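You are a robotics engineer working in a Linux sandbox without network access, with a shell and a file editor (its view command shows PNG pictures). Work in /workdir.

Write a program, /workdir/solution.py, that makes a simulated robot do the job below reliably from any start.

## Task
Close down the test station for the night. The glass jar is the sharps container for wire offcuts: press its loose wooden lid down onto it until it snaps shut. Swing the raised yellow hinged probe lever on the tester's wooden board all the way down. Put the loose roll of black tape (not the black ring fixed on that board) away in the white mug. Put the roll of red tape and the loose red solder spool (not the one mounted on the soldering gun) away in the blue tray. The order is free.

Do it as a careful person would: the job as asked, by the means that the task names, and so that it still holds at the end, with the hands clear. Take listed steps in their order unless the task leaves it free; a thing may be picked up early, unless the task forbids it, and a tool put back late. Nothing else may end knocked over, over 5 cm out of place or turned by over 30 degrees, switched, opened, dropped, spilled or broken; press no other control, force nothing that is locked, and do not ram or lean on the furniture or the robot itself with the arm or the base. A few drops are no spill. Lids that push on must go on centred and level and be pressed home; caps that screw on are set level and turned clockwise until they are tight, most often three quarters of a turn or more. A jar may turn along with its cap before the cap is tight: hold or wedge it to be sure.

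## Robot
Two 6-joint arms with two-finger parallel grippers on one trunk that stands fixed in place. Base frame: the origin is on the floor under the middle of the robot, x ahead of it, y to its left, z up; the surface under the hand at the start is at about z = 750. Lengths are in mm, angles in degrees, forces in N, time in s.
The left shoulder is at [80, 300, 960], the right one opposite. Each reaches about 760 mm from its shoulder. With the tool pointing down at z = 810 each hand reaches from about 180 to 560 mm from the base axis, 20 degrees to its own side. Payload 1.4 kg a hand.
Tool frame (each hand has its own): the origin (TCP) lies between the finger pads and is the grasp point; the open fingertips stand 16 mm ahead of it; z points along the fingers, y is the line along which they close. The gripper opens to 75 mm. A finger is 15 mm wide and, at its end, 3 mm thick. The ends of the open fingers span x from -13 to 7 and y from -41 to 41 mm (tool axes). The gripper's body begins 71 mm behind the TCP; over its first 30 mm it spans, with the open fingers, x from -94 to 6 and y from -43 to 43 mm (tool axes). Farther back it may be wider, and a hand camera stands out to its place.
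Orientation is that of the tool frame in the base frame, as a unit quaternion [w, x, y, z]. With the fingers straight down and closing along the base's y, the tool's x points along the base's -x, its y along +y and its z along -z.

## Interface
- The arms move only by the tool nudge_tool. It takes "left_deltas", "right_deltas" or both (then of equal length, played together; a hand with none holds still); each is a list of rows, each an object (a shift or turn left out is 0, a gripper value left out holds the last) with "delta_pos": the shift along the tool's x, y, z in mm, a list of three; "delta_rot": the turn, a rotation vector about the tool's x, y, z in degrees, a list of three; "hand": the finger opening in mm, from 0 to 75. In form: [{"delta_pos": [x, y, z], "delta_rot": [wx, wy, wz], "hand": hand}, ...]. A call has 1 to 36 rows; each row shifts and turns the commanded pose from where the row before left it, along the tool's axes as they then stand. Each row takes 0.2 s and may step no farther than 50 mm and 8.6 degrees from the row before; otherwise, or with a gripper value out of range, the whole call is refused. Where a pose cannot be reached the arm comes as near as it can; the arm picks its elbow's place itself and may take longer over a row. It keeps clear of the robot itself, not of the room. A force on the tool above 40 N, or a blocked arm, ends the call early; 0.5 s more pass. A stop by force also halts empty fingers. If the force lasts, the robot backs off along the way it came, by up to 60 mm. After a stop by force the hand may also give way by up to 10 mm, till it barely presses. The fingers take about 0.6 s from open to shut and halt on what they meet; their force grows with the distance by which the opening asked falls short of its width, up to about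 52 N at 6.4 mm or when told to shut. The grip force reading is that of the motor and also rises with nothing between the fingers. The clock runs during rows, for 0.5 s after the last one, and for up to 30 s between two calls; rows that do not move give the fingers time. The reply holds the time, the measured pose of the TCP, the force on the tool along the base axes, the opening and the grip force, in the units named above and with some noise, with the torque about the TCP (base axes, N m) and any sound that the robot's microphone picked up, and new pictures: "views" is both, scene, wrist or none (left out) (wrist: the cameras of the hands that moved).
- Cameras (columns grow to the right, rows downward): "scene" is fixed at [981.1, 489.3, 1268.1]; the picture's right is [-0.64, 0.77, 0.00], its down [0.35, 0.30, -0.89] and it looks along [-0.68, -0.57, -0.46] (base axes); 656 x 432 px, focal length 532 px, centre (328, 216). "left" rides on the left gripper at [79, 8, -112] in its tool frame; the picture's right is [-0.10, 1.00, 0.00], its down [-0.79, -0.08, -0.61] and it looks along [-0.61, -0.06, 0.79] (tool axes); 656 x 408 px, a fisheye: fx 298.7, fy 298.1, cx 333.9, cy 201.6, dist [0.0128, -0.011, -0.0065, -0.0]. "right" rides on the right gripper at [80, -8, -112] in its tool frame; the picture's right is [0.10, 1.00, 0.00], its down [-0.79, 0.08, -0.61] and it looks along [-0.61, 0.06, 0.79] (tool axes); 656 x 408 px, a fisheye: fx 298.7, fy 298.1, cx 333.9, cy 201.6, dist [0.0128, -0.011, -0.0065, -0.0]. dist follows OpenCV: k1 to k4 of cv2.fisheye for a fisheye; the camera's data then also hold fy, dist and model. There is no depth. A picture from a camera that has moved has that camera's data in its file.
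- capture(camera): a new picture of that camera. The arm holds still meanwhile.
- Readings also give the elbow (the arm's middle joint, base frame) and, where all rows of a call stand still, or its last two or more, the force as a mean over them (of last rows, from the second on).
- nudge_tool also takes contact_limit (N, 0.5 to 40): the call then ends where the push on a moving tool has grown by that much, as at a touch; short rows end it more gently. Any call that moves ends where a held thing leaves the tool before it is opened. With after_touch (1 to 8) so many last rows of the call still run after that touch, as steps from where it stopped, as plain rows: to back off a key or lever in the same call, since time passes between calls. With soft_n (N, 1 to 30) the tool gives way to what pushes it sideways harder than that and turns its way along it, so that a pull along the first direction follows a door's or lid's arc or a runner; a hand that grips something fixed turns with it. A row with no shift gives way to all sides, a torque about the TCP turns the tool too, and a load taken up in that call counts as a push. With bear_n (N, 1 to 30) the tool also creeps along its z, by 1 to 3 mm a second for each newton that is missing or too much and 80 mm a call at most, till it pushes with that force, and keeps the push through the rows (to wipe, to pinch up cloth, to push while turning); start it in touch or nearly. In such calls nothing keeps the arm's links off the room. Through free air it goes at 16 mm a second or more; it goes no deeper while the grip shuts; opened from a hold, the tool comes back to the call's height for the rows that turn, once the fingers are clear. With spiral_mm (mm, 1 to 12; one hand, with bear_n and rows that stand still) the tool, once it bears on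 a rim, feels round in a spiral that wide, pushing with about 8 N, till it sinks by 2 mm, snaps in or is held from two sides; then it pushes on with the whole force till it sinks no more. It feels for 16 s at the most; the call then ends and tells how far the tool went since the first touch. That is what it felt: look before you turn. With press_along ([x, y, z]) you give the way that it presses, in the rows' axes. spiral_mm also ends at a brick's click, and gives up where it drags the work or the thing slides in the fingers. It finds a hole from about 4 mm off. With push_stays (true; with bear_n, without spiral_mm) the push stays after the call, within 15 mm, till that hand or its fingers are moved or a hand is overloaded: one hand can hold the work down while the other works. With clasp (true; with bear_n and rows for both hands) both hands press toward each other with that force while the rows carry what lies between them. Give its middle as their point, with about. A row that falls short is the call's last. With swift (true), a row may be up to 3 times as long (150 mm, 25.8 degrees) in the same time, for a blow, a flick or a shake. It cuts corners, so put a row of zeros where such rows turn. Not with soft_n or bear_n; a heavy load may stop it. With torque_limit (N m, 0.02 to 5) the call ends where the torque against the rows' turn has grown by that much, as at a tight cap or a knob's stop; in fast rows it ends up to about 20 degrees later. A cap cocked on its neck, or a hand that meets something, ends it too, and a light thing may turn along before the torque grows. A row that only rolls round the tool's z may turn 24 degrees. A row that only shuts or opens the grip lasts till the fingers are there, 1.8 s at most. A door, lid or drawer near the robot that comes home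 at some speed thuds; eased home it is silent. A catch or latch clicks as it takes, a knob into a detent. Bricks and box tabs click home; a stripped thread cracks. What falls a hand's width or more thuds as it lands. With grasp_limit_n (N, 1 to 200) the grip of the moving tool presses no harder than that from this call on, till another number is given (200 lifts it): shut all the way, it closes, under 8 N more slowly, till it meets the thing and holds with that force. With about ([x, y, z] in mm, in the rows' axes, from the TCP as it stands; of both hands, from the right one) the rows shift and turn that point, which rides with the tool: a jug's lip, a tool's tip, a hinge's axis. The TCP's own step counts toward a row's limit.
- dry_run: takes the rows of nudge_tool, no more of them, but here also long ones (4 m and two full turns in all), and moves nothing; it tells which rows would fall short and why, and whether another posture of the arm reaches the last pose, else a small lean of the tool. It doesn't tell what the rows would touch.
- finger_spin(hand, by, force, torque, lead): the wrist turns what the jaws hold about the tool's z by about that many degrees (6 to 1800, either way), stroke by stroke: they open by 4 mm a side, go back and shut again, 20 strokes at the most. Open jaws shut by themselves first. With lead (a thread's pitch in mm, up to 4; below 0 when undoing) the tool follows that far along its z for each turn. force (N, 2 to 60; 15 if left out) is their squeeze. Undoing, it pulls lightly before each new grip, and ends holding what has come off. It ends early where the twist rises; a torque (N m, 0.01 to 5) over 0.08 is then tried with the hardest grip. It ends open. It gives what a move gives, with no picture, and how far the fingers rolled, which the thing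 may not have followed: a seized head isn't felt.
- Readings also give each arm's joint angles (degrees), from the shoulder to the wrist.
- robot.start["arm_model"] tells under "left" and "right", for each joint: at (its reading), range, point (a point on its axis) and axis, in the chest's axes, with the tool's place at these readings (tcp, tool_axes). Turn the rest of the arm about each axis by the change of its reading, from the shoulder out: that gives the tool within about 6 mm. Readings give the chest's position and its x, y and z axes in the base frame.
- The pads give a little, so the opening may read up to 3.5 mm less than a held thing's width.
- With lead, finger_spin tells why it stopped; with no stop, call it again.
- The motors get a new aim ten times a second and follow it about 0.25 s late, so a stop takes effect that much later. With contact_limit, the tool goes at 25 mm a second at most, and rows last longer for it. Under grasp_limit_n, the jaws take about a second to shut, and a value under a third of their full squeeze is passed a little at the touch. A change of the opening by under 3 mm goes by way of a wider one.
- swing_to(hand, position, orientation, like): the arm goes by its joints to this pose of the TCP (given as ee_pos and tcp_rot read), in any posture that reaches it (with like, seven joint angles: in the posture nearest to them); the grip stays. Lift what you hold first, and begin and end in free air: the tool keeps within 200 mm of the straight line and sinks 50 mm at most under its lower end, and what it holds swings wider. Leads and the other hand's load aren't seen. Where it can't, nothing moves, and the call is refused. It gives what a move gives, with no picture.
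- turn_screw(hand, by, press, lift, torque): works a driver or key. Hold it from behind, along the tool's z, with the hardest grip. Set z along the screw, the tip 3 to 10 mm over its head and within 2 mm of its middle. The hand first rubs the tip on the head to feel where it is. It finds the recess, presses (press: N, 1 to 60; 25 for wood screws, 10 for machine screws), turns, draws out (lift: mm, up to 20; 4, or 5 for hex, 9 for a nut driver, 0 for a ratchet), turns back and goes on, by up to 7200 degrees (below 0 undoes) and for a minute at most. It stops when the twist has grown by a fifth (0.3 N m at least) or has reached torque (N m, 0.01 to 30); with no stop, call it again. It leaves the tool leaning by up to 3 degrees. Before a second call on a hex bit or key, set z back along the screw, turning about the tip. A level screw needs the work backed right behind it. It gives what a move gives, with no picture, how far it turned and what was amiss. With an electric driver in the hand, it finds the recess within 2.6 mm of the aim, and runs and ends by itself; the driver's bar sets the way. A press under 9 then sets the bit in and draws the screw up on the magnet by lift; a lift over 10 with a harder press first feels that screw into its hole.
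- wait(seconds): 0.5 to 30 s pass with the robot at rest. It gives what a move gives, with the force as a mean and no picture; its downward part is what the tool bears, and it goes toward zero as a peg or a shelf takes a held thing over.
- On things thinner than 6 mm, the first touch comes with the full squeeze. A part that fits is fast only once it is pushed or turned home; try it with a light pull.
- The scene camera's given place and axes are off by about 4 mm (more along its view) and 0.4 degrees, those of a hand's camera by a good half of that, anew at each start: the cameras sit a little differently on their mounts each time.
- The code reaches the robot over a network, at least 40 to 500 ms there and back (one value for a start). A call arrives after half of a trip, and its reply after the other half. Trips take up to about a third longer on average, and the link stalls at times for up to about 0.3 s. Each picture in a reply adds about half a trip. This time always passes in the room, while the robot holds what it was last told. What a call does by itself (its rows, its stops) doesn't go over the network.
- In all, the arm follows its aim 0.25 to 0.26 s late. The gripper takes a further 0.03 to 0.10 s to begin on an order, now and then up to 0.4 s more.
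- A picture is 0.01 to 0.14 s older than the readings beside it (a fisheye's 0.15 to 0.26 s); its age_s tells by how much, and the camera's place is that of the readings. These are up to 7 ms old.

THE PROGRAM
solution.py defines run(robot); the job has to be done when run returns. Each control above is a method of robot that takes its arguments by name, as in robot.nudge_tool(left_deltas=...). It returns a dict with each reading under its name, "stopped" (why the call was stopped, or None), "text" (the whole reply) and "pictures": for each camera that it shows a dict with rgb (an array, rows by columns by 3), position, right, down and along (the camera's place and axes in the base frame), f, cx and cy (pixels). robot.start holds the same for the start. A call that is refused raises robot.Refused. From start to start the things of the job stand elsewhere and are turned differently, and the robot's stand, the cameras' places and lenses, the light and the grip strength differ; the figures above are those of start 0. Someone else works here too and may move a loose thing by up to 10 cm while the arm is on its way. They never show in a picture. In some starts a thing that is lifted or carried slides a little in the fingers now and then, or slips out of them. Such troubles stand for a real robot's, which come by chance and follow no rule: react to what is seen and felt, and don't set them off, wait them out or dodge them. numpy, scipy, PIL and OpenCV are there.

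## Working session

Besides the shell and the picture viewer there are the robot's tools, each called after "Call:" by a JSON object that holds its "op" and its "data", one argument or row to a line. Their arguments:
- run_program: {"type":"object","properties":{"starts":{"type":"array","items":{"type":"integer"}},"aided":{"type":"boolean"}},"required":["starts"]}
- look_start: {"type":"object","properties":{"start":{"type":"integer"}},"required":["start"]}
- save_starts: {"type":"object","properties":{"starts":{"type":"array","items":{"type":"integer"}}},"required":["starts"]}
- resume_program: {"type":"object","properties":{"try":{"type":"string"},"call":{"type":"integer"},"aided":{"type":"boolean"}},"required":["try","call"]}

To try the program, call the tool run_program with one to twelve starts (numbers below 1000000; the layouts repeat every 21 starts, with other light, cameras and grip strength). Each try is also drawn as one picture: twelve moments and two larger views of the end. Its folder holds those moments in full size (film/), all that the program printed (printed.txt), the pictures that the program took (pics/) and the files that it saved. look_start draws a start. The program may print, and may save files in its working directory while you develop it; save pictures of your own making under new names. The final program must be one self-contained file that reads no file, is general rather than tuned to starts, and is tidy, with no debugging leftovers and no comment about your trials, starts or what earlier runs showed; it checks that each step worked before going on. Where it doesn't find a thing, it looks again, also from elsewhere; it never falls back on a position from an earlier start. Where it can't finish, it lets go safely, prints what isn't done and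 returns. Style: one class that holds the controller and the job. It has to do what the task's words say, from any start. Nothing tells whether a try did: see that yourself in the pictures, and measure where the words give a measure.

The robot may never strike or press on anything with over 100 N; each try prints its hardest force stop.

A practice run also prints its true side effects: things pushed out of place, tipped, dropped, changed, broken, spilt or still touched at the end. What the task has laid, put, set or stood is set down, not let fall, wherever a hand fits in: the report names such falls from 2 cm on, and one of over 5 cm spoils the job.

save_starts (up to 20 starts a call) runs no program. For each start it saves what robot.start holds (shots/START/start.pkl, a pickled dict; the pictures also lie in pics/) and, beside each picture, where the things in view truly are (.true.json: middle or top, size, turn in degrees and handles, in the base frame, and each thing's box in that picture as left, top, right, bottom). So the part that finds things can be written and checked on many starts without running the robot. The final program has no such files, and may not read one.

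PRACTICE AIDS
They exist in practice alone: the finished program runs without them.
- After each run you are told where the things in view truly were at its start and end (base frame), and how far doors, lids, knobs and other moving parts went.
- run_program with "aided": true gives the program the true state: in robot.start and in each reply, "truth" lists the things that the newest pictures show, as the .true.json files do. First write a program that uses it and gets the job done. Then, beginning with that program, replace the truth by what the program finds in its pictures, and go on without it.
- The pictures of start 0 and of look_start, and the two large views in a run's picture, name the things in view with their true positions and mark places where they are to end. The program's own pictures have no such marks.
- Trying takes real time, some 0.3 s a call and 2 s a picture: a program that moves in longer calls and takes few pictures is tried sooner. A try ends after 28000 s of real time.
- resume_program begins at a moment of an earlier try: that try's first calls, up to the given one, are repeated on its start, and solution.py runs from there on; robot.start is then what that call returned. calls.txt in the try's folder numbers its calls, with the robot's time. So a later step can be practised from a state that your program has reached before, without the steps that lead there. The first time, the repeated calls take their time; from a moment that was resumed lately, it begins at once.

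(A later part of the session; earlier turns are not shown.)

Call:
{"op": "run_program", "data": {
  "starts": [21],
  "aided": true
}}

```text
start 21: the program ran to its end; ended at 456 s after 272 calls; force stops 0; side effects: none; picture: runs/016_start21/film.png
truly, at the start (base frame, mm): glass storage jar middle [530.0, -64.0, 792.0], turned -135.0 degrees; probe lever middle [570.0, -281.0, 823.0], turned to 95.0 degrees (shut 0.0, open 95.0); insulating tape middle [590.0, 133.0, 759.0], turned 76.0 degrees; mug middle [658.0, 6.0, 797.0], turned 146.0 degrees; solder spool middle [506.0, 86.0, 764.0], turned -76.0 degrees; blue tray middle [385.0, -145.0, 765.0], turned -132.0 degrees; insulating tape middle [405.0, 11.0, 759.0], turned 130.0 degrees; kitchen scale middle [262.0, -283.0, 759.0], turned -135.0 degrees; led tester cord middle [550.0, -379.0, 776.0]; fume fan cord middle [612.0, -350.0, 761.0]; led tester plug middle [552.0, -495.0, 787.0], turned -135.0 degrees; kitchen scale tare button middle [162.0, -261.0, 769.0], slid to -0.0 (shut 0.0, open 2.0); lid middle [527.0, -67.0, 844.0], turned -135.0 degrees; test button middle [660.0, -242.0, 817.0], slid to -0.0 (shut 0.0, open 4.0); fume fan plug middle [481.0, -566.0, 787.0], turned -135.0 degrees; short wire middle [539.0, -72.0, 756.0], turned -135.0 degrees
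truly, at the end (base frame, mm): glass storage jar middle [543.0, -56.0, 792.0], turned -133.0 degrees; probe lever middle [558.0, -269.0, 822.0], turned to 74.2 degrees (shut 0.0, open 95.0); mug middle [659.0, 4.0, 797.0], turned 147.0 degrees; solder spool middle [356.0, -148.0, 787.0], turned -94.0 degrees; blue tray middle [385.0, -145.0, 765.0], turned -132.0 degrees; insulating tape middle [354.0, -121.0, 763.0], turned 97.0 degrees; kitchen scale middle [262.0, -283.0, 759.0], turned -135.0 degrees; kitchen scale tare button middle [162.0, -261.0, 769.0], slid to -0.0 (shut 0.0, open 2.0); led tester cord middle [550.0, -379.0, 776.0]; fume fan plug middle [481.0, -566.0, 787.0], turned -135.0 degrees; led tester plug middle [552.0, -495.0, 787.0], turned -135.0 degrees; fume fan cord middle [612.0, -350.0, 761.0]; lid middle [543.0, -55.0, 838.0], turned -137.0 degrees; test button middle [660.0, -242.0, 817.0], slid to -0.0 (shut 0.0, open 4.0); short wire middle [551.0, -65.0, 756.0], turned -132.0 degrees; short wire middle [547.0, -60.0, 756.0], turned -132.0 degrees
truly, parts that move: probe lever turns from 0 (shut) to 95 (open) degrees: 95 at the start, 74.2 to 95 on the way, 74.2 at the end; kitchen scale tare button slides from 0 (shut) to 2 (open) mm: -0 at the start, -0 to -0 on the way, -0 at the end; test button slides from 0 (shut) to 4 (open) mm: -0 at the start, -0 to -0 on the way, -0 at the end; voltage dial turns from -40 (shut) to 40 (open) degrees: 0 at the start, 0 to 0 on the way, 0 at the end; tester power switch slides from 0 (shut) to 12 (open) mm: 0 at the start, 0 to 0 on the way, 0 at the end; pliers handle turns from 0 (shut) to 32 (open) degrees: 17 at the start, 17 to 17 on the way, 17 at the end; top bench drawer unit drawer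 slides from 0 (shut) to 315 (open) mm: 0 at the start, 0 to 0 on the way, 0 at the end; gun power switch slides from 0 (shut) to 8 (open) mm: 8 at the start, 8 to 8 on the way, 8 at the end
lid: the lid is not where it was
lid: the lid is not where it was
lid: the lid is not where it was
lid: the lid is not where it was
lid: the lid is not where it was
lever: stopped in row 6 (right hand): the held thing left the tool; the commanded pose is now the measured one
lever: the lever is not where it was
lever: the lever is not where it was
lever: the lever is not where it was
lever: the lever is not where it was
red tape: the tray is not where it was
spool: stopped in row 3 (left hand): the held thing left the tool; the commanded pose is now the measured one
black tape: the mug is not where it was
Not done: lid, lever
```

```bash
cd /workdir; ls; ls dev; cat runs/016_start21/log.txt | head -150
```

```text
__pycache__
dev
pics
runs
shots
solution.py
start0
a_col.py
a_fric.py
cam.py
d1.py
e1.py
e2.py
e3.py
e4.py
e5.py
e6.py
hook.py
lib.py
m0.png
m18.png
m9.png
mk.sh
montage.py
p1.py
p2.py
p3.py
t_close.py
t_lev.py
t_lev2.py
t_scene.py
t_wrist.py
t_zoom.py
truth.py
vt.py
z.png
z2.png
[0] ===== survey
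[2] survey/travel/rest/cross l 8 aim [300. 330. 980.] err [ 1.2 -1.   1.5] F [ 2.3 -1.3  1.7] w 74.9 
[5] survey/travel/cross r 9 aim [ 350. -190. 1040.] err [-0.8 -0.6 -2.4] F [-1.   0.  -1.3] w 74.9 
[5] LOOK 1 right red tape[412.6  23.8 761.3]0.57 spool[511.9  98.8 771.7]0.66 mug[689.6  14.  808.2]0.44 lid[546.3 -51.5 838.1]0.60 n[14.8 21.9] tray[ 393.2 -133.9  763.1]0.74 lever[ 577.5 -267.5  773.8]0.51
[8] survey/travel/rest/cross r 8 aim [ 300. -330.  980.] err [-0.2 -0.6  2. ] F [ 1.8 -0.2  1.9] w 74.9 
[11] survey/travel/cross l 8 aim [ 350.  190. 1040.] err [-0.1  1.5 -0.9] F [-2.7  2.3 -2.4] w 74.9 
[11] LOOK 2 left red tape[405.6  11.6 759.7]0.63 black tape[599.8 131.8 746.9]0.56 spool[504.3  88.8 764.5]0.62 mug[672.3   0.3 798. ]0.61 lid[536.6 -73.8 835.1]0.48 n[20.3 24.9] tray[ 387.5 -142.1  766.2]0.61 lever[ 561.1 -264.7  778.4]0.39
[11] ===== survey True
[11] ===== lid
[14] close_lid/rest/cross l 8 aim [300. 330. 980.] err [-0.7  0.5  2. ] F [-1.7 -1.1  1. ] w 74.9 
[16] close_lid/grip r 1 aim [ 300. -330.  980.] err [ 0.  -0.4  1.7] F [-0.1 -0.1  1.8] w 0.0 
[19] close_lid/travel/cross r 12 aim [ 485.9 -125.6  961. ] err [-1.8 -0.6  1.5] F [ 0.3 -1.3  0. ] w 0.0 
[19] LOOK 4 right red tape[409.1  24.3 756.6]0.60 black tape[593.7 148.  766.9]0.46 spool[508.8  96.8 771.1]0.67 mug[698.2  22.5 791.2]0.36 lid[529.6 -58.2 847.1]0.59 n[18.1 20.8] lever[ 577.4 -267.   769.1]0.41
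[21] centre_lid/close_in/settle r 4 aim [490.3 -97.2 919.4] err [-0.3  0.6 -1.8] F [ 1.4 -0.4  2. ] w 0.0 
[21] LOOK 5 right red tape[407.5  22.9 757.6]0.58 black tape[594.4 153.6 763.1]0.33 spool[506.9  95.9 771.7]0.68 mug[681.3  11.2 805.1]0.41 lid[527.6 -59.4 847.1]0.50 n[18.6 21. ]
[24] centre_lid/close_in/settle r 2 aim [494.4 -92.2 896.1] err [-0.6 -0.1 -0.3] F [2.2 0.5 3.2] w 0.0 
[24] LOOK 6 right red tape[406.2  23.  757.9]0.56 black tape[594.  156.5 762.3]0.34 spool[505.8  96.5 771.4]0.68 mug[676.5   9.9 806.8]0.37 lid[526.6 -58.7 846.9]0.34 n[18.9 20.3]
[27] close_lid/centre_lid/settle r 2 aim [495.8 -89.2 891.4] err [-0.6 -1.3 -2.2] F [-0.7  0.3  1. ] w 0.0 
[28] close_lid/centre_lid/settle r 1 aim [495.8 -89.2 891.4] err [-0.6 -0.2  0.8] F [9.8 4.2 0.1] w 0.0 
[30] close_lid/centre_lid r 8 aim [491.6 -93.4 875.4] err [2.8 1.6 5.8] F [8.8 4.6 1.2] w 0.0 
[31] close_lid/centre_lid/bear r 3 aim [491.6 -93.4 881.2] err [ -7.6  -3.1 -12.4] F [-4.1 -1.9 -1.5] w 0.0 
[33] close_lid/centre_lid/bear r 7 aim [491.6 -93.4 868.7] err [ -7.9  -3.  -11.7] F [-0.4  0.9  1.3] w 0.0 
[35] close_lid/centre_lid/bear r 6 aim [493.  -91.9 856.9] err [-9.7 -3.5 -3.8] F [-2.8 -1.4  4.8] w 0.0 ['heard: snap']
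[36] close_lid/centre_lid/bear r 3 aim [494.4 -90.5 853. ] err [-10.9  -5.   -0.3] F [-4.2 -1.9  7.2] w 0.0 
[37] close_lid/centre_lid/bear r 2 aim [495.8 -89.1 852.6] err [-12.5  -5.8   0.1] F [-8.5 -4.7  6.3] w 0.0 
[38] close_lid/centre_lid/bear r 2 aim [497.3 -87.7 852.5] err [-14.   -7.    0.3] F [-7.5 -4.5  5.6] w 0.0 
[39] close_lid/centre_lid/bear r 2 aim [498.7 -86.3 852.6] err [-14.1  -7.6   0.2] F [-7.4 -4.7  6. ] w 0.0 
[40] close_lid/centre_lid/bear r 1 aim [500.1 -84.9 852.6] err [-14.1  -7.7   0.2] F [-11.3  -5.9   5.1] w 0.0 
[41] close_lid/centre_lid/bear r 2 aim [501.5 -83.5 852.6] err [-14.3  -8.8  -0.1] F [-7.7 -3.8  5.6] w 0.0 
[42] close_lid/centre_lid/bear r 2 aim [502.9 -82.1 852.3] err [-12.8  -8.4  -0.2] F [-7.5 -4.4  6.7] w 0.0 
[43] close_lid/centre_lid/bear r 2 aim [504.3 -80.6 851.9] err [-11.8  -7.9   0.2] F [-6.  -3.9  6.4] w 0.0 
[44] close_lid/centre_lid r 5 aim [486.8 -94.2 882.1] err [2.8 1.2 1.3] F [ 4.1  2.3 -0.3] w 0.0 
[45] close_lid/press_lid/grip r 1 aim [486.8 -94.2 882.1] err [2.8 1.2 1.3] F [ 4.8  2.6 -0.4] w 0.0 
[47] close_lid/press_lid/travel/cross r 7 aim [507.6 -68.5 943. ] err [2.  0.4 5.6] F [-9.2 -4.8 -3.4] w 0.0 
[47] LOOK 7 right red tape[409.   21.4 758.7]0.48 black tape[593.5 147.3 766.9]0.52 spool[508.9  97.5 769.2]0.60 lid[545.2 -46.4 842. ]0.59 n[-2.4 -2.3] lever[ 568.4 -261.4  776. ]0.48
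[51] press_lid/close_in/settle r 5 aim [539.2 -49.5 895.6] err [-14.8  -7.3 -23.5] F [2.5 1.6 1.5] w 0.0 
[51] press_lid/close_in/settle r 1 aim [539.2 -49.5 895.6] err [-13.9  -8.3 -24.4] F [-7.9 -4.4  0.8] w 0.0 
[52] press_lid/close_in/settle r 1 aim [539.2 -49.5 895.6] err [-13.6  -6.4 -23.5] F [-8.3 -5.   0.9] w 0.0 
[53] press_lid/close_in/settle r 1 aim [539.2 -49.5 895.6] err [-16.3  -9.6 -24.8] F [7.2 4.2 1.4] w 0.0 
[53] LOOK 8 right red tape[408.3  20.8 758.8]0.59 black tape[593.1 146.4 767.3]0.51 spool[508.6  96.8 769.7]0.62
[53] ===== lid False
[53] ===== recovery
[56] recover r 6 aim [524.7 -57.  967.8] err [-35.4 -18.8 -63.3] F [-5.7 -2.1 -2.5] w 0.0 
[56] ===== recovery True
[56] ===== lid
[60] locate/survey/travel/cross r 12 aim [ 350. -190. 1040.] err [ 0.9  1.6 -3.3] F [1.6 0.8 1.5] w 0.0 
[60] LOOK 9 right red tape[412.5  23.3 761.8]0.58 black tape[601.2 152.3 763.7]0.39 spool[510.9  97.1 773.6]0.66 lid[555.6 -38.6 837.4]0.60 n[-4.5 -6.1] tray[ 394.2 -134.3  761.6]0.75 lever[ 583.6 -267.3  771.8]0.54
[63] close_lid/rest/cross r 8 aim [ 300. -330.  980.] err [-1.8  1.2  0.9] F [1.2 0.4 2. ] w 0.0 
[64] close_lid/press_lid/grip r 1 aim [ 300. -330.  980.] err [-1.8  1.2  0.8] F [ 1.  -0.1  2.1] w 0.0 
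[67] close_lid/press_lid/travel/cross r 15 aim [529.1 -52.6 930.8] err [ 0.1 -0.9 -2.7] F [6.9 4.  3.3] w 0.0 
[67] LOOK 11 right black tape[591.7 146.7 766.2]0.53 spool[507.3  96.3 769.1]0.67 lid[544.6 -46.4 840.8]0.47 n[-3. -2.]
[70] press_lid/close_in/settle r 3 aim [534.9 -51.6 893.4] err [-2.1 -0.8 -3.8] F [0.1 0.6 2.5] w 0.0 
[71] press_lid/close_in/settle r 1 aim [534.9 -51.6 893.4] err [-1.5 -0.2 -2.4] F [ 2.2  2.  -0.7] w 0.0 
[72] press_lid/close_in/settle r 1 aim [534.9 -51.6 893.4] err [-0.3  0.9 -2. ] F [ 0.9  1.  -0.5] w 0.0 
[72] LOOK 12 right black tape[592.5 145.4 768.1]0.51 spool[507.8  95.3 770.5]0.66
[72] ===== lid False
[72] ===== recovery
[76] recover r 6 aim [516.2 -61.4 963.7] err [1.3 1.  0.1] F [-4.9 -2.  -3.3] w 0.0 
[76] ===== recovery True
[76] ===== lid
[79] locate/survey/travel/cross r 10 aim [ 350. -190. 1040.] err [1.8 1.6 0.9] F [3.5 1.5 3.8] w 0.0 
[79] LOOK 13 right red tape[412.8  23.8 760.3]0.55 black tape[598.7 149.2 765.3]0.36 spool[511.9  97.9 771.4]0.65 lid[552.9 -41.6 839.8]0.60 n[-4.7 -5.2] tray[ 393.  -134.4  762.7]0.72 lever[ 582.5 -267.9  771.7]0.51
[82] close_lid/rest/cross r 8 aim [ 300. -330.  980.] err [ 0.9  0.2 -1. ] F [-0.7  0.5  0.7] w 0.0 
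[83] close_lid/press_lid/grip r 1 aim [ 300. -330.  980.] err [ 0.9  0.2 -1. ] F [ 0.7 -0.4  0.2] w 0.0 
[86] close_lid/press_lid/travel/cross r 15 aim [526.4 -55.5 933.2] err [ 0.5 -0.2 -0.1] F [-6.6 -3.2 -2.4] w 0.0 
[86] LOOK 15 right black tape[593.1 147.5 766.4]0.53 spool[508.   97.  769.2]0.66 lid[545.1 -46.4 841.3]0.50 n[-3.2 -2.3]
[90] press_lid/close_in/settle r 3 aim [535.3 -51.5 893.9] err [ 0.3  0.1 -2. ] F [-1.5 -0.1  0.8] w 0.0 
[90] LOOK 16 right black tape[592.6 146.  766.2]0.51 spool[507.4  95.1 769.2]0.66
[90] ===== lid False
[90] ===== recovery
[93] recover r 6 aim [516.6 -61.3 964.2] err [ 1.7 -0.2 -0.2] F [ 1.3  1.2 -0.9] w 0.0 
[93] ===== recovery True
[93] ===== lid
[96] locate/survey/travel/cross r 10 aim [ 350. -190. 1040.] err [1.3 0.7 0. ] F [-0.5  0.  -0.5] w 0.0 
[96] LOOK 17 right red tape[412.9  22.8 761.1]0.57 black tape[601.5 151.5 763.3]0.37 spool[512.3  97.3 771.9]0.66 lid[552.1 -43.1 841.3]0.60 n[-4.4 -4.1] tray[ 393.4 -134.8  762.9]0.73 lever[ 584.7 -268.2  770.3]0.52
[99] close_lid/rest/cross r 8 aim [ 300. -330.  980.] err [-0.1 -0.3  2.3] F [1.2 0.4 1.2] w 0.0 
[100] close_lid/press_lid/grip r 1 aim [ 300. -330.  980.] err [-0.6  0.2  1.8] F [ 2.4 -0.9  1.4] w 0.0 
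[104] close_lid/press_lid/travel/cross r 15 aim [525.5 -57.  934.7] err [ 0.5 -0.8  2.6] F [-3.9 -3.1 -1.4] w 0.0 
[104] LOOK 19 right black tape[592.8 146.9 766.9]0.52 spool[508.1  96.6 769.8]0.67 lid[545.2 -46.4 841.6]0.51 n[-3.1 -2.3]
[107] press_lid/close_in/settle r 4 aim [535.4 -51.5 894.2] err [-0.7 -1.6 -1.3] F [1.5 0.3 2.3] w 0.0 
[108] press_lid/close_in/settle r 1 aim [535.4 -51.5 894.2] err [-1.5 -1.  -3.5] F [-5.6 -3.  -0.6] w 0.0 
[109] press_lid/close_in/settle r 1 aim [535.4 -51.5 894.2] err [1.4 0.4 3.8] F [3.7 1.7 1.3] w 0.0 
[110] press_lid/close_in/settle r 1 aim [535.4 -51.5 894.2] err [ 1.5 -0.3  1.8] F [ 4.9  1.6 -1.2] w 0.0 
[110] LOOK 20 right black tape[592.3 146.9 767.3]0.50 spool[507.4  96.1 770.2]0.65
[110] ===== lid False
[110] ===== recovery
[114] recover r 6 aim [516.7 -61.3 964.5] err [ 0.3 -0.7 -2.5] F [-2.4 -1.6 -4.2] w 0.0 
[114] ===== recovery True
[114] ===== lid
[116] locate/survey/travel/cross r 10 aim [ 350. -190. 1040.] err [1.6 2.  0.4] F [0.6 0.7 1.4] w 0.0 
[116] LOOK 21 right red tape[413.1  22.9 761.3]0.57 black tape[599.2 148.9 765.5]0.36 spool[511.4  96.1 773.6]0.66 lid[551.9 -43.  841.2]0.61 n[-4.4 -5. ] tray[ 395.  -135.1  760.6]0.73 lever[ 583.9 -268.1  771.4]0.53
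[119] close_lid/rest/cross r 8 aim [ 300. -330.  980.] err [-0.2  0.5  1. ] F [0.9 0.4 1.9] w 0.0 
[120] close_lid/press_lid/grip r 1 aim [ 300. -330.  980.] err [-0.2  0.6  1. ] F [1.7 0.6 1.6] w 0.0 
[124] close_lid/press_lid/travel/cross r 15 aim [525.3 -56.9 934.6] err [ 0.6 -0.2  1.8] F [7.7 3.3 3.2] w 0.0 
[124] LOOK 23 right black tape[592.  146.8 766.8]0.51 spool[507.5  96.8 769.5]0.67 mug[674.    7.7 807.6]0.34 lid[544.7 -46.3 841.4]0.51 n[-3.  -2.1]
[128] press_lid/close_in/settle r 4 aim [534.9 -51.4 894. ] err [-1.1 -1.2 -0.7] F [2.  0.3 2.8] w 0.0 
[128] press_lid/close_in/settle r 1 aim [534.9 -51.4 894. ] err [-1.1 -0.3 -4.3] F [-10.   -5.3  -2.9] w 0.0 
[129] press_lid/close_in/settle r 1 aim [534.9 -51.4 894. ] err [ 0.7 -0.1  0.2] F [ 2.6  1.2 -1.9] w 0.0 
[129] LOOK 24 right black tape[591.6 146.8 767.6]0.51 spool[506.7  96.  770.3]0.65
[129] ===== lid False
[129] ===== recovery
[133] recover r 6 aim [516.2 -61.2 964.3] err [ 0.9 -0.2  3.9] F [11.8  5.3  3.2] w 0.0 
[133] ===== recovery True
[133] ===== lever
[134] lower_lever/grip r 1 aim [516.2 -61.2 964.3] err [ 0.8 -0.   6.2] F [3.7 1.8 1.3] w 42.5 
[138] lower_lever/travel/cross r 16 aim [ 550.1 -245.8  927.4] err [1.8 3.3 4.9] F [-7.6 -2.4 -2.8] w 42.5 
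[138] LOOK 25 right lever[ 571.2 -275.9  773.6]0.47
[142] lower_lever/close_in/settle r 5 aim [ 575.5 -282.8  884.8] err [-0.3  1.5 -1.1] F [-15.5  -1.7  -2.4] w 42.5 
[142] lower_lever/close_in/settle r 1 aim [ 575.5 -282.8  884.8] err [1.  1.5 0.3] F [-1.3  0.2 -2.3] w 42.5 
[143] lower_lever/close_in/settle r 1 aim [ 575.5 -282.8  884.8] err [1.6 0.6 1.5] F [8.6 1.5 1.6] w 42.5 
[144] lower_lever/close_in/settle r 1 aim [ 575.5 -282.8  884.8] err [0.8 0.7 1.1] F [5.7 0.6 1.5] w 42.5 
[144] LOOK 26 right lever[ 571.8 -279.1  773.7]0.46
[147] lower_lever/settle r 4 aim [ 580.  -289.8  857.7] err [-1.5 -2.  -0.3] F [0.9 0.7 1. ] w 42.5 
[148] lower_lever/settle r 1 aim [ 580.  -289.8  857.7] err [-0.8  0.5 -1.8] F [-9.1 -0.4 -1.3] w 42.5 
[150] lower_lever/grip r 1 aim [ 580.  -289.8  857.7] err [-1.1  0.6 -3.6] F [0.4 0.  1.6] w 18.2 
[152] lower_lever r 20 aim [ 557.4 -267.6  862. ] err [0. 0. 0.] F [-10.7  -1.5  -2.2] w 11.8 ['stopped in row 6 (right hand): the held thing left the tool; the commanded pose is now the measured one']
[152] ===== lever False
[152] ===== recovery
[154] recover/grip r 1 aim [ 557.4 -267.6  862. ] err [0.  0.5 0.3] F [ 0.2 -0.4 -0.5] w 36.7 
[156] recover r 6 aim [ 545.4 -255.7  934. ] err [ 0.3  0.  -2.1] F [ 0.2  0.  -2.1] w 36.7 
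[156] ===== recovery True
[156] ===== lever
[157] lower_lever/grip r 1 aim [ 545.4 -255.7  934. ] err [1.  0.  1.5] F [5.6 0.9 0.7] w 41.8 
[158] lower_lever/travel/cross r 3 aim [ 542.7 -253.2  930.6] err [-0.5 -2.2 -5. ] F [6.6 0.  0.5] w 41.8 
[158] LOOK 27 right
[158] ===== lever False
[158] ===== recovery
[162] recover/grip r 1 aim [ 542.7 -253.2  930.6] err [-0.  -2.2 -4.8] F [ 4.7  0.5 -0.3] w 66.7 
[162] ===== recovery True
[162] ===== lever
[165] locate/survey/travel/cross r 13 aim [ 350. -190. 1040.] err [ 0.7 -0.2 -2.1] F [-0.7 -1.  -0.9] w 66.7 
[165] LOOK 28 right red tape[411.9  25.1 760.6]0.57 black tape[599.4 153.9 763.5]0.40 spool[509.2  98.  773.9]0.68 mug[689.5  15.6 808.5]0.36 lid[554.2 -41.5 840. ]0.57 n[-5.5 -4.2] tray[ 392.8 -133.1  763. ]0.75
[168] survey/travel/rest/cross r 8 aim [ 300. -330.  980.] err [ 0.1 -0.4  0.9] F [ 0.  -0.5  1.9] w 66.7 
[170] locate/survey/travel/cross l 8 aim [ 350.  190. 1040.] err [-0.8  1.6 -1.3] F [-2.7  2.4 -2.5] w 74.9 
[170] LOOK 29 left red tape[405.7  11.6 759.5]0.65 black tape[600.  131.8 746.9]0.58 spool[504.4  88.7 764.5]0.65 mug[672.2   0.3 797.8]0.61 tray[ 387.7 -142.7  765.5]0.63 lever[ 568.8 -275.9  768.8]0.48
[173] lower_lever/grip r 1 aim [ 300. -330.  980.] err [0.1 0.  0.2] F [-0.6 -0.2  1.8] w 41.8 
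[175] lower_lever/travel/rest/cross l 8 aim [300. 330. 980.] err [0.  0.1 2.9] F [-3.5 -1.6 -1. ] w 74.9 
[178] lower_lever/travel/cross r 12 aim [ 548.7 -253.8  926.4] err [ 1.1 -1.   3.3] F [-8.6 -2.7 -2.5] w 41.8 
[178] LOOK 30 right
[178] ===== lever False
[178] ===== recovery
[182] recover/grip r 1 aim [ 548.7 -253.8  926.4] err [ 1.5 -2.1  3.6] F [ 0.2 -0.5  0.7] w 66.7 
[182] ===== recovery True
[182] ===== lever
[186] locate/survey/travel/cross r 15 aim [ 350. -190. 1040.] err [0.6 0.1 0.1] F [ 0.5 -0.1  1.1] w 66.7 
[186] LOOK 31 right red tape[411.6  24.6 761.6]0.55 black tape[598.5 152.7 764.9]0.38 spool[510.   98.4 773.5]0.64 mug[681.8  11.7 812. ]0.35 lid[554.1 -41.4 840.3]0.55 n[-5.5 -4.1] tray[ 392.5 -133.1  763.5]0.72
[189] survey/travel/rest/cross r 8 aim [ 300. -330.  980.] err [ 0.7  1.2 -1.6] F [-2.9  1.2 -1.8] w 66.7 
[191] locate/survey/travel/cross l 8 aim [ 350.  190. 1040.] err [-1.6  2.2 -1. ] F [-1.7  1.9 -3. ] w 74.9 
[191] LOOK 32 left red tape[405.7  11.2 759.2]0.62 black tape[599.1 131.4 747.2]0.58 spool[504.5  88.4 764.2]0.63 mug[667.3   2.7 801.3]0.59 tray[ 387.5 -142.7  765.9]0.61 lever[ 570.4 -279.   767.6]0.50
[194] lower_lever/grip r 1 aim [ 300. -330.  980.] err [ 0.8  1.3 -2.1] F [-0.7 -0.4 -0.8] w 41.8 
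```

```bash
cd /workdir/dev; cat p1.py; cat p2.py
```

```text
"""Close down the test station: snap the jar's lid shut, lower the probe lever, and put the
black tape in the mug and the red tape and the solder spool in the tray.

Lengths are in mm, angles in degrees, forces in N. Positions are in the robot's base frame.
"""
import itertools
from types import SimpleNamespace

import cv2
import numpy as np
from scipy.ndimage import gaussian_filter1d
from scipy.spatial.transform import Rotation

TABLE = 750.0
UP = np.array([0.0, 0.0, 1.0])

# ---------------------------------------------------------------------------- arm and hand

HANDS = ('left', 'right')
SHOULDER = {'left': np.array([60.0, 300.0, 960.0]), 'right': np.array([60.0, -300.0, 960.0])}
SHOULDER_OFFSET, UPPER_ARM, FOREARM, WRIST_LINK, ELBOW_OFFSET = 20.0, 264.0, 252.2, 73.9, 13.75
WRIST_TO_TCP = np.array([44.0, 0.0, 166.4])
# Joints: shoulder turn, shoulder pitch, elbow, wrist pitch, wrist side, wrist roll.
JOINT_MIN = np.array([-100.0, -40.0, 26.0, -85.0, -80.0, -113.0])
JOINT_MAX = np.array([100.0, 110.0, 165.0, 85.0, 80.0, 113.0])
JOINT_STIFFNESS = np.array([80.0, 80.0, 80.0, 12.0, 12.0, 12.0])  # N m per radian
JOINT_LAG = np.array([0.2, 0.9, 0.2, 0.15, 0.25, 0.2])  # how far friction holds a joint back
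FINGERTIP = np.array([2.0, 0.0, 16.0])
# Cross-sections of a finger along the tool's z: (z, least x, greatest x, thickness).
FINGER = np.array([(-70, -92, 7, 24), (-52, -92, 7, 24), (-40, -58, 7, 19),
                   (-20, -32, 7, 12), (0, -15, 7, 6), (16, -3, 7, 2.5)], float)
FULL_OPENING = 75.0


def rot(vector):
    return Rotation.from_rotvec(np.radians(vector)).as_matrix()


def rotation_vector(matrix):
    return np.degrees(Rotation.from_matrix(matrix).as_rotvec())


def direction(heading):
    return np.array([np.cos(np.radians(heading)), np.sin(np.radians(heading)), 0.0])


def bearing(vector):
    return float(np.degrees(np.arctan2(vector[1], vector[0])))


def distance(a, b):
    """Horizontal distance between two points."""
    return float(np.hypot(a[0] - b[0], a[1] - b[1]))


def at_height(point, z):
    return np.array([point[0], point[1], z], float)


def tool_axes(heading, tilt):
    """Fingers down, closing across the heading, and swung toward the heading by the tilt."""
    return rot([0, 0, heading]) @ rot([0, -tilt, 0]) @ np.diag([-1.0, 1.0, -1.0])


def poses_between(start, end, step=None, count=None):
    """Poses along the straight way from one pose to another, the last of them the end."""
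    shift, turn = end[0] - start[0], rotation_vector(start[1].T @ end[1])
    count = count or int(max(np.linalg.norm(shift) / step, np.linalg.norm(turn) / 5.5)) + 1
    return [(start[0] + shift * share, start[1] @ rot(turn * share)) for share in np.arange(1, count + 1) / count]


def inverse_kinematics(hand, position, axes):
    """Joint angles for a pose. Beyond the arm's reach the elbow comes out straight."""
    wrist = position - axes @ WRIST_TO_TCP - SHOULDER[hand]
    turn = bearing(wrist)
    out, z = direction(turn), axes[:, 2]
    side = np.arcsin(np.clip(z @ direction(turn + 90), -1, 1))
    pitch = np.arctan2(z @ out, z[2]) % (2 * np.pi)
    u = wrist @ out - SHOULDER_OFFSET - WRIST_LINK * np.sin(pitch)
    v = wrist[2] - WRIST_LINK * np.cos(pitch)
    cosine = (u * u + v * v - UPPER_ARM ** 2 - FOREARM ** 2) / (2 * UPPER_ARM * FOREARM)
    bend = np.arccos(np.clip(cosine, -1, 1))
    shoulder = np.arctan2(u, v) - np.arctan2(FOREARM * np.sin(bend), UPPER_ARM + FOREARM * np.cos(bend))
    elbow = bend + np.radians(ELBOW_OFFSET)
    unrolled = np.cos(pitch) * out - np.sin(pitch) * UP
    roll = np.arctan2(axes[:, 0] @ np.cross(z, unrolled), axes[:, 0] @ unrolled)
    return np.r_[turn, np.degrees([shoulder, elbow, pitch - shoulder - elbow, side, roll])]


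def forward_kinematics(hand, q):
    """The tool's position and axes, and a point on and the direction of each joint's axis."""
    plane = rot([0, 0, q[0]])
    shoulder = SHOULDER[hand] + SHOULDER_OFFSET * plane[:, 0]
    elbow = shoulder + UPPER_ARM * (plane @ rot([0, q[1], 0]))[:, 2]
    knuckle = elbow + FOREARM * (plane @ rot([0, q[1] + q[2] - ELBOW_OFFSET, 0]))[:, 2]
    link = plane @ rot([0, q[1] + q[2] + q[3], 0])
    wrist = knuckle + WRIST_LINK * link[:, 2]
    axes = link @ rot([-q[4], 0, 0]) @ rot([0, 0, q[5]])
    points = np.array([SHOULDER[hand], shoulder, elbow, knuckle, wrist, wrist])
    hinges = np.array([UP, plane[:, 1], plane[:, 1], plane[:, 1], -link[:, 0], axes[:, 2]])
    return wrist + axes @ WRIST_TO_TCP, axes, points, hinges


def press_offsets(hand, q, force):
    """How far each soft joint must be commanded past its angle for the fingertips to press down."""
    position, axes, points, hinges = forward_kinematics(hand, q)
    moments = np.cross(position + axes @ FINGERTIP - points, -force * UP) / 1000
    return np.degrees((hinges * moments).sum(1) / JOINT_STIFFNESS)


def reachable(hand, position, axes, margin=3.0):
    q = inverse_kinematics(hand, position, axes)
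    spare = margin * np.array([1, 1, 3, 1, 1, 1])
    return bool(np.all(q > JOINT_MIN + spare) and np.all(q < JOINT_MAX - spare))


def box_points(xs, ys, zs):
    return np.array(list(itertools.product(xs, ys, zs)), float)


def finger_points(opening, side):
    """Points on one finger (side 1 or -1), in the tool frame."""
    points = []
    for z in (16, 11, 6, 0, -7, -14, -22, -31, -40, -46, -52, -70):
        low, high, thickness = (np.interp(z, FINGER[:, 0], FINGER[:, i]) for i in (1, 2, 3))
        inner = side * opening / 2
        points.append(box_points(np.linspace(low, high, 4), (inner, inner + side * thickness), [z]))
    return np.concatenate(points)


def hand_points(opening):
    """Points on the fingers, the gripper's body and its camera, in the tool frame."""
    body = box_points(np.linspace(-94, 6, 5), np.linspace(-43, 43, 5), (-70, -95))
    camera = box_points((72, 104), (-24, 0, 24), (-106, -138))
    bracket = box_points((25, 50), (-10, 10), [-120])
    return np.concatenate([finger_points(opening, 1), finger_points(opening, -1), body, camera, bracket])


def clearance(points, posts):
    """Least distance from the points to upright cylinders, given as rows (x, y, radius, top)."""
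    if len(posts) == 0:
        return np.inf
    aside = np.linalg.norm(points[:, None, :2] - posts[:, :2], axis=2) - posts[:, 2]
    above = points[:, None, 2] - posts[:, 3]
    outside = np.hypot(np.maximum(aside, 0), np.maximum(above, 0))
    return float((outside + np.minimum(np.maximum(aside, above), 0)).min())

# ---------------------------------------------------------------------------- the things

# Each colour is a range of (red - green) / sum, of (green - blue) / sum and of brightness,
# the last as a multiple of the wooden table's.
COLOURS = {
    'red': ((0.17, 1.0), (-0.08, 0.11), (0.25, 9)),
    'blue': ((-1.0, -0.04), (-1.0, -0.06), (0.2, 9)),
    'yellow': ((0.04, 0.26), (0.2, 1.0), (0.3, 9)),
    'white': ((-0.03, 0.07), (-0.015, 0.07), (0.6, 9)),
    'black': ((-0.05, 0.09), (-0.05, 0.09), (-1, 0.85)),
    'lit': ((-1.0, 1.0), (-1.0, 1.0), (0.85, 9)),
    'wood': ((0.03, 0.2), (0.075, 0.22), (0.4, 9)),
    'pale wood': ((0.02, 0.13), (0.085, 0.19), (1.25, 9)),
}
COLOUR_BLUR = (0.04, 0.04, 0.3)


def circle(radius, z, count=40, span=(0, 360)):
    angles = np.radians(np.linspace(*span, count, endpoint=False))
    return np.stack([radius * np.cos(angles), radius * np.sin(angles), np.full(count, float(z))], 1)


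def cylinder(radius, low, high):
    return np.concatenate([circle(radius, low), circle(radius, high)])


def roll_of_tape(colour):
    return SimpleNamespace(
        z=TABLE + 9.5, radius=31.0, height=19.0, turns=(0,), slack=(0, 0, 0),
        edges=[(cylinder(31, -9.5, 9.5), colour, 1), (circle(20.5, 9.5), colour, -1)],
        spots=[(circle(26, 9.5, 12), colour, True), (circle(19, 9.5, 12), colour, False),
               (circle(40, -9.5, 8, (-90, 110)), colour, False),
               (np.r_[circle(5, 9.5, 3), circle(11, 9.5, 8)], 'lit', False)])


LEVER_RAISED = 95.0
LEVER_PEG = np.array([78.0, 0.0, 15.0])  # from the hinge, with the lever lying along x
LEVER_BAR = box_points((2, 81), (-9.6, 9.6), (-3, 3))
LEVER_GRIP = cylinder(5.2, -11, 11) + LEVER_PEG


def lever_shape(angle):
    """The lever about its hinge: y is the hinge's axis, and the lever swings down toward x."""
    swing = rot([0, -angle, 0])
    return SimpleNamespace(
        z=TABLE + 28, radius=30.0, height=120.0, turns=range(0, 360, 45), slack=(0, 0, 20),
        edges=[(LEVER_BAR @ swing.T, 'yellow', 1), (LEVER_GRIP @ swing.T, 'black', 1)],
        spots=[(box_points([0], [0], range(15, 80, 10)), 'yellow', True),
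               (box_points([0], (-24, 24), (15, 35, 55)), 'yellow', False)])


def lid_edge(lid, low):
    """The point of the lid's top edge that lies opposite the level direction low."""
    normal = lid.axes[:, 2]
    down = low - (low @ normal) * normal
    return lid.position + 12 * normal - 44.3 * down / np.linalg.norm(down)


HOOK_OVERHANG = 0.5
TRAY_RIM = np.r_[box_points(np.linspace(-93, 93, 19), (-63, 63), [0]), box_points((-93, 93), np.linspace(-53, 53, 11), [0])]

# A shape, about its own origin: its height z when at rest, convex outlines with the colour inside
# (1) or outside (-1) of them, and spots that have or lack a colour (their x is toward the camera).
# A fit starts from each of the turns, and may rotate about the base axes by about the slack.
SHAPES = {
    'red tape': roll_of_tape('red'),
    'black tape': roll_of_tape('black'),
    'spool': SimpleNamespace(
        z=TABLE + 14, radius=27.0, height=28.0, turns=(0,), slack=(0, 0, 0),
        edges=[(cylinder(27, 12, 14), 'red', 1), (cylinder(27, -14, 14), 'red', 1)],
        spots=[(circle(9, 14, 6), 'red', True), (circle(19, 14, 10), 'red', True),
               (circle(38, 14, 8, (70, 320)), 'red', False)]),
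    'mug': SimpleNamespace(
        z=TABLE + 47.5, radius=39.0, height=95.0, turns=(0,), slack=(0, 0, 0),
        edges=[(cylinder(38.7, -44, 47), 'white', 1), (circle(38.7, 47), 'white', 1)],
        spots=[(box_points([0], (-28, 0, 28), (-25, 0, 25, 45)), 'white', True),
               (box_points([0], (-50, 50), (-30, 0, 30)), 'white', False)]),
    'lid': SimpleNamespace(
        z=TABLE + 91, radius=46.0, height=122.0, turns=(0,), slack=(12, 12, 0),
        edges=[(circle(44, 12), 'pale wood', 1),
               (np.concatenate([cylinder(45, -2.5, 10.5), circle(43, 12.5)]), 'wood', 1)],
        spots=[(np.concatenate([circle(14, 12, 4), circle(30, 12, 10)]), 'pale wood', True),
               (circle(66, 12, 10, (50, 339)), 'pale wood', False)]),
    'tray': SimpleNamespace(
        z=TABLE + 15, radius=115.0, height=30.0, turns=range(0, 180, 30), slack=(0, 0, 12),
        edges=[(np.r_[box_points((-94, 94), (-64, 64), [15]), box_points((-90, 90), (-60, 60), [-15])], 'blue', 1)],
        spots=[(np.concatenate([circle(30, 0, 6), circle(58, 0, 14)]), 'blue', True),
               (circle(125, 0, 12), 'blue', False)]),
    'lever': lever_shape(LEVER_RAISED),
}

# ---------------------------------------------------------------------------- vision


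def project(view, points):
    """Pixels of points, in a pinhole or a fisheye camera."""
    x, y, z = np.moveaxis((points - view.position) @ view.axes.T, -1, 0)
    if view.dist is None:
        scale = 1 / np.maximum(z, 1e-3)
    else:
        radius = np.hypot(x, y) + 1e-9
        angle = np.arctan2(radius, z)
        scale = angle * np.polyval([*view.dist[::-1], 1], angle ** 2) / radius
    return np.stack([x * scale, y * scale], -1) * view.focal + view.centre


def sample(image, pixels):
    """Interpolated values at a two-dimensional array of pixels; zero outside the picture."""
    return cv2.remap(image, np.clip(pixels, -9, 9999).astype(np.float32), None, cv2.INTER_LINEAR)


def make_view(picture, covers=()):
    """A picture with its camera and colour maps. Covers are convex sets of points that hide things."""
    rgb = cv2.GaussianBlur(picture['rgb'].astype(np.float32), (0, 0), 0.7)
    view = SimpleNamespace(
        position=np.array(picture['position'], float), rgb=rgb, dist=picture.get('dist'),
        axes=np.array([picture['right'], picture['down'], picture['along']], float),
        focal=np.array([picture['f'], picture.get('fy', picture['f'])]),
        centre=np.array([picture['cx'], picture['cy']]))
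    total = rgb.sum(2)
    reddish, yellowish = np.moveaxis(-np.diff(rgb, axis=2), 2, 0) / (total + 30)
    wooden = (reddish > 0.03) & (reddish < 0.2) & (yellowish > 0.1)
    features = (reddish, yellowish, total / np.median(total[wooden] if wooden.any() else total))
    view.colour = {}
    for name, ranges in COLOURS.items():
        inside = [np.minimum(feature - low, high - feature) / blur
                  for feature, (low, high), blur in zip(features, ranges, COLOUR_BLUR)]
        view.colour[name] = np.clip(np.min(inside, 0) + 0.5, 0, 1).astype(np.float32)
    view.seen = np.ones(total.shape, np.float32)
    if view.dist is not None:
        rows, columns = np.indices(total.shape)
        view.seen[np.hypot(columns - view.centre[0], rows - view.centre[1]) > 1.06 * view.focal[0]] = 0
    for points in covers:
        cv2.fillConvexPoly(view.seen, cv2.convexHull(project(view, points).round().astype(np.int32)), 0)
    view.seen = cv2.erode(view.seen, np.ones((5, 5)), borderValue=0)
    return view


def spot_score(view, shape, positions):
    """How well the colours fit the shape at each of the positions, from 0 to 1."""
    toward = (view.position - positions) * [1, 1, 0]
    toward /= np.linalg.norm(toward, axis=1, keepdims=True) + 1e-9
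    frames = np.stack([toward, np.cross(UP, toward), np.broadcast_to(UP, toward.shape)], 1)
    score = np.ones(len(positions))
    for points, colour, wanted in shape.spots:
        pixels = project(view, positions[:, None] + points @ frames)
        seen, has = sample(view.seen, pixels), sample(view.colour[colour], pixels)
        score *= ((has if wanted else 1 - has) * seen + (0.3 if wanted else 0.8) * (1 - seen)).mean(1)
    return score


def outline(view, vertices, count):
    """Evenly spaced points on the silhouette of a convex body, with its outward normals in the picture."""
    pixels = project(view, vertices)
    order = cv2.convexHull(pixels.astype(np.float32), returnPoints=False).ravel()
    order = np.append(order, order[0])
    length = np.r_[0, np.cumsum(np.linalg.norm(np.diff(pixels[order], axis=0), axis=1))]
    along = (np.arange(count) + 0.5) / count * length[-1]
    points, behind, ahead = (np.stack([np.interp(along + shift, length, c) for c in vertices[order].T], 1)
                             for shift in (0, -1, 1))
    tangents = project(view, ahead) - project(view, behind)
    normals = tangents[:, ::-1] * [1, -1]
    return points, normals / (np.linalg.norm(normals, axis=1, keepdims=True) + 1e-9)


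def edge_profiles(view, shape, position, axes, reach):
    """For points on the shape's outlines: how much the picture looks like that edge at each half
    pixel along the normal, whether the point is in view, and how a shift or turn would move it."""
    offsets = np.arange(-2 * reach - 4, 2 * reach + 5) / 2
    profiles, seen, slopes = [], [], []
    for index, (vertices, colour, side) in enumerate(shape.edges):
        points, normals = outline(view, position + vertices @ axes.T, 40 if index else 80)
        normals = normals * side
        pixels = project(view, points)
        line = pixels[:, None] + offsets[:, None] * normals[:, None]
        rgb, has, clear = (sample(image, line) for image in (view.rgb, view.colour[colour], view.seen))
        contrast = np.linalg.norm(rgb[:, 6:-2] - rgb[:, 2:-6], axis=2)
        profiles.append(has[:, :-8] * (1 - 0.5 * has[:, 8:]) * contrast / (contrast + 20) * clear[:, 4:-4])
        seen.append(clear[:, len(offsets) // 2])
        shift = np.stack([((project(view, points + e) - pixels) * normals).sum(1) for e in np.eye(3)], 1)
        slopes.append(np.c_[shift, np.radians(np.cross(points - position, shift))])
    return np.concatenate(profiles), np.concatenate(seen), np.concatenate(slopes)


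def fit_shape(view, shape, position, axes, spread, height_doubt):
    """Shift and turn a shape till its outlines lie on the picture's edges (cross-entropy search)."""
    rng = np.random.default_rng(0)
    lean = 0.3 * height_doubt
    doubt = np.array([spread, spread, height_doubt, *np.hypot(shape.slack, (lean, lean, 0))])
    weights = np.array([0, 0, 1, 1, 1, 0]) / (doubt + 1e-3)
    moved, covariance = np.zeros(6), np.diag(doubt ** 2)
    reach = 40
    for _ in range(10):
        profiles, seen, slopes = edge_profiles(view, shape, position, axes, reach)
        steps = rng.multivariate_normal(np.zeros(6), covariance, 900, check_valid='ignore')
        moves = steps @ slopes.T
        blur = np.median(moves.std(0))
        profiles = gaussian_filter1d(profiles, max(0.5 * blur, 0.7), axis=1)
        bins = np.clip(np.rint(2 * (moves + reach)), 0, 4 * reach).astype(int)
        merit = profiles[np.arange(len(slopes)), bins].mean(1)
        merit *= 1 - 0.008 * np.square((moved + steps) * weights).sum(1)
        best = steps[np.argsort(merit)[-40:]]
        step, covariance = best.mean(0), 1.8 * np.cov(best.T)
        position, axes, moved = position + step[:3], rot(step[3:]) @ axes, moved + step
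        reach = int(np.clip(3 * blur + 3, 4, 40))
    profiles, seen, _ = edge_profiles(view, shape, position, axes, 1)
    edges = profiles.max(1).sum() / max(seen.sum(), 0.55 * len(seen))
    spots = spot_score(view, shape, position[None])[0]
    return SimpleNamespace(position=position, axes=axes, edges=edges, spots=spots, score=edges * np.sqrt(spots))


def find_shape(view, shape, centre, radius):
    """Fits of a shape at the likeliest places within a radius of the centre, best first.
    Places seen at a grazing angle are left out."""
    steps = np.arange(-radius, radius + 1, 6.0)
    places = box_points(centre[0] + steps, centre[1] + steps, [shape.z])
    steep = np.linalg.norm(places[:, :2] - view.position[:2], axis=1) < 2.6 * (view.position[2] - TABLE)
    places = places[steep & (np.linalg.norm(places[:, :2] - centre[:2], axis=1) <= radius)]
    if len(places) == 0:
        return []
    scores = spot_score(view, shape, places)
    height_doubt = 0.0 if view.dist is None else 10.0
    floor, fits = max(0.12, 0.4 * scores.max()), []
    while scores.max() > floor and len(fits) < 4:
        place = places[scores.argmax()]
        scores[np.linalg.norm(places - place, axis=1) < max(shape.radius, 40)] = 0
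        fits.append(max((fit_shape(view, shape, place, rot([0, 0, turn]), shape.radius / 5, height_doubt)
                         for turn in shape.turns), key=lambda fit: fit.score))
    return sorted(fits, key=lambda fit: -fit.score)


def hand_covers(position, axes, opening):
    """The parts of a hand that stand in its own camera's picture."""
    body = box_points((-94, 6), (-60, 0, 60), (-68, -110))
    return [position + points @ axes.T for points in (finger_points(opening, 1), finger_points(opening, -1), body)]
```

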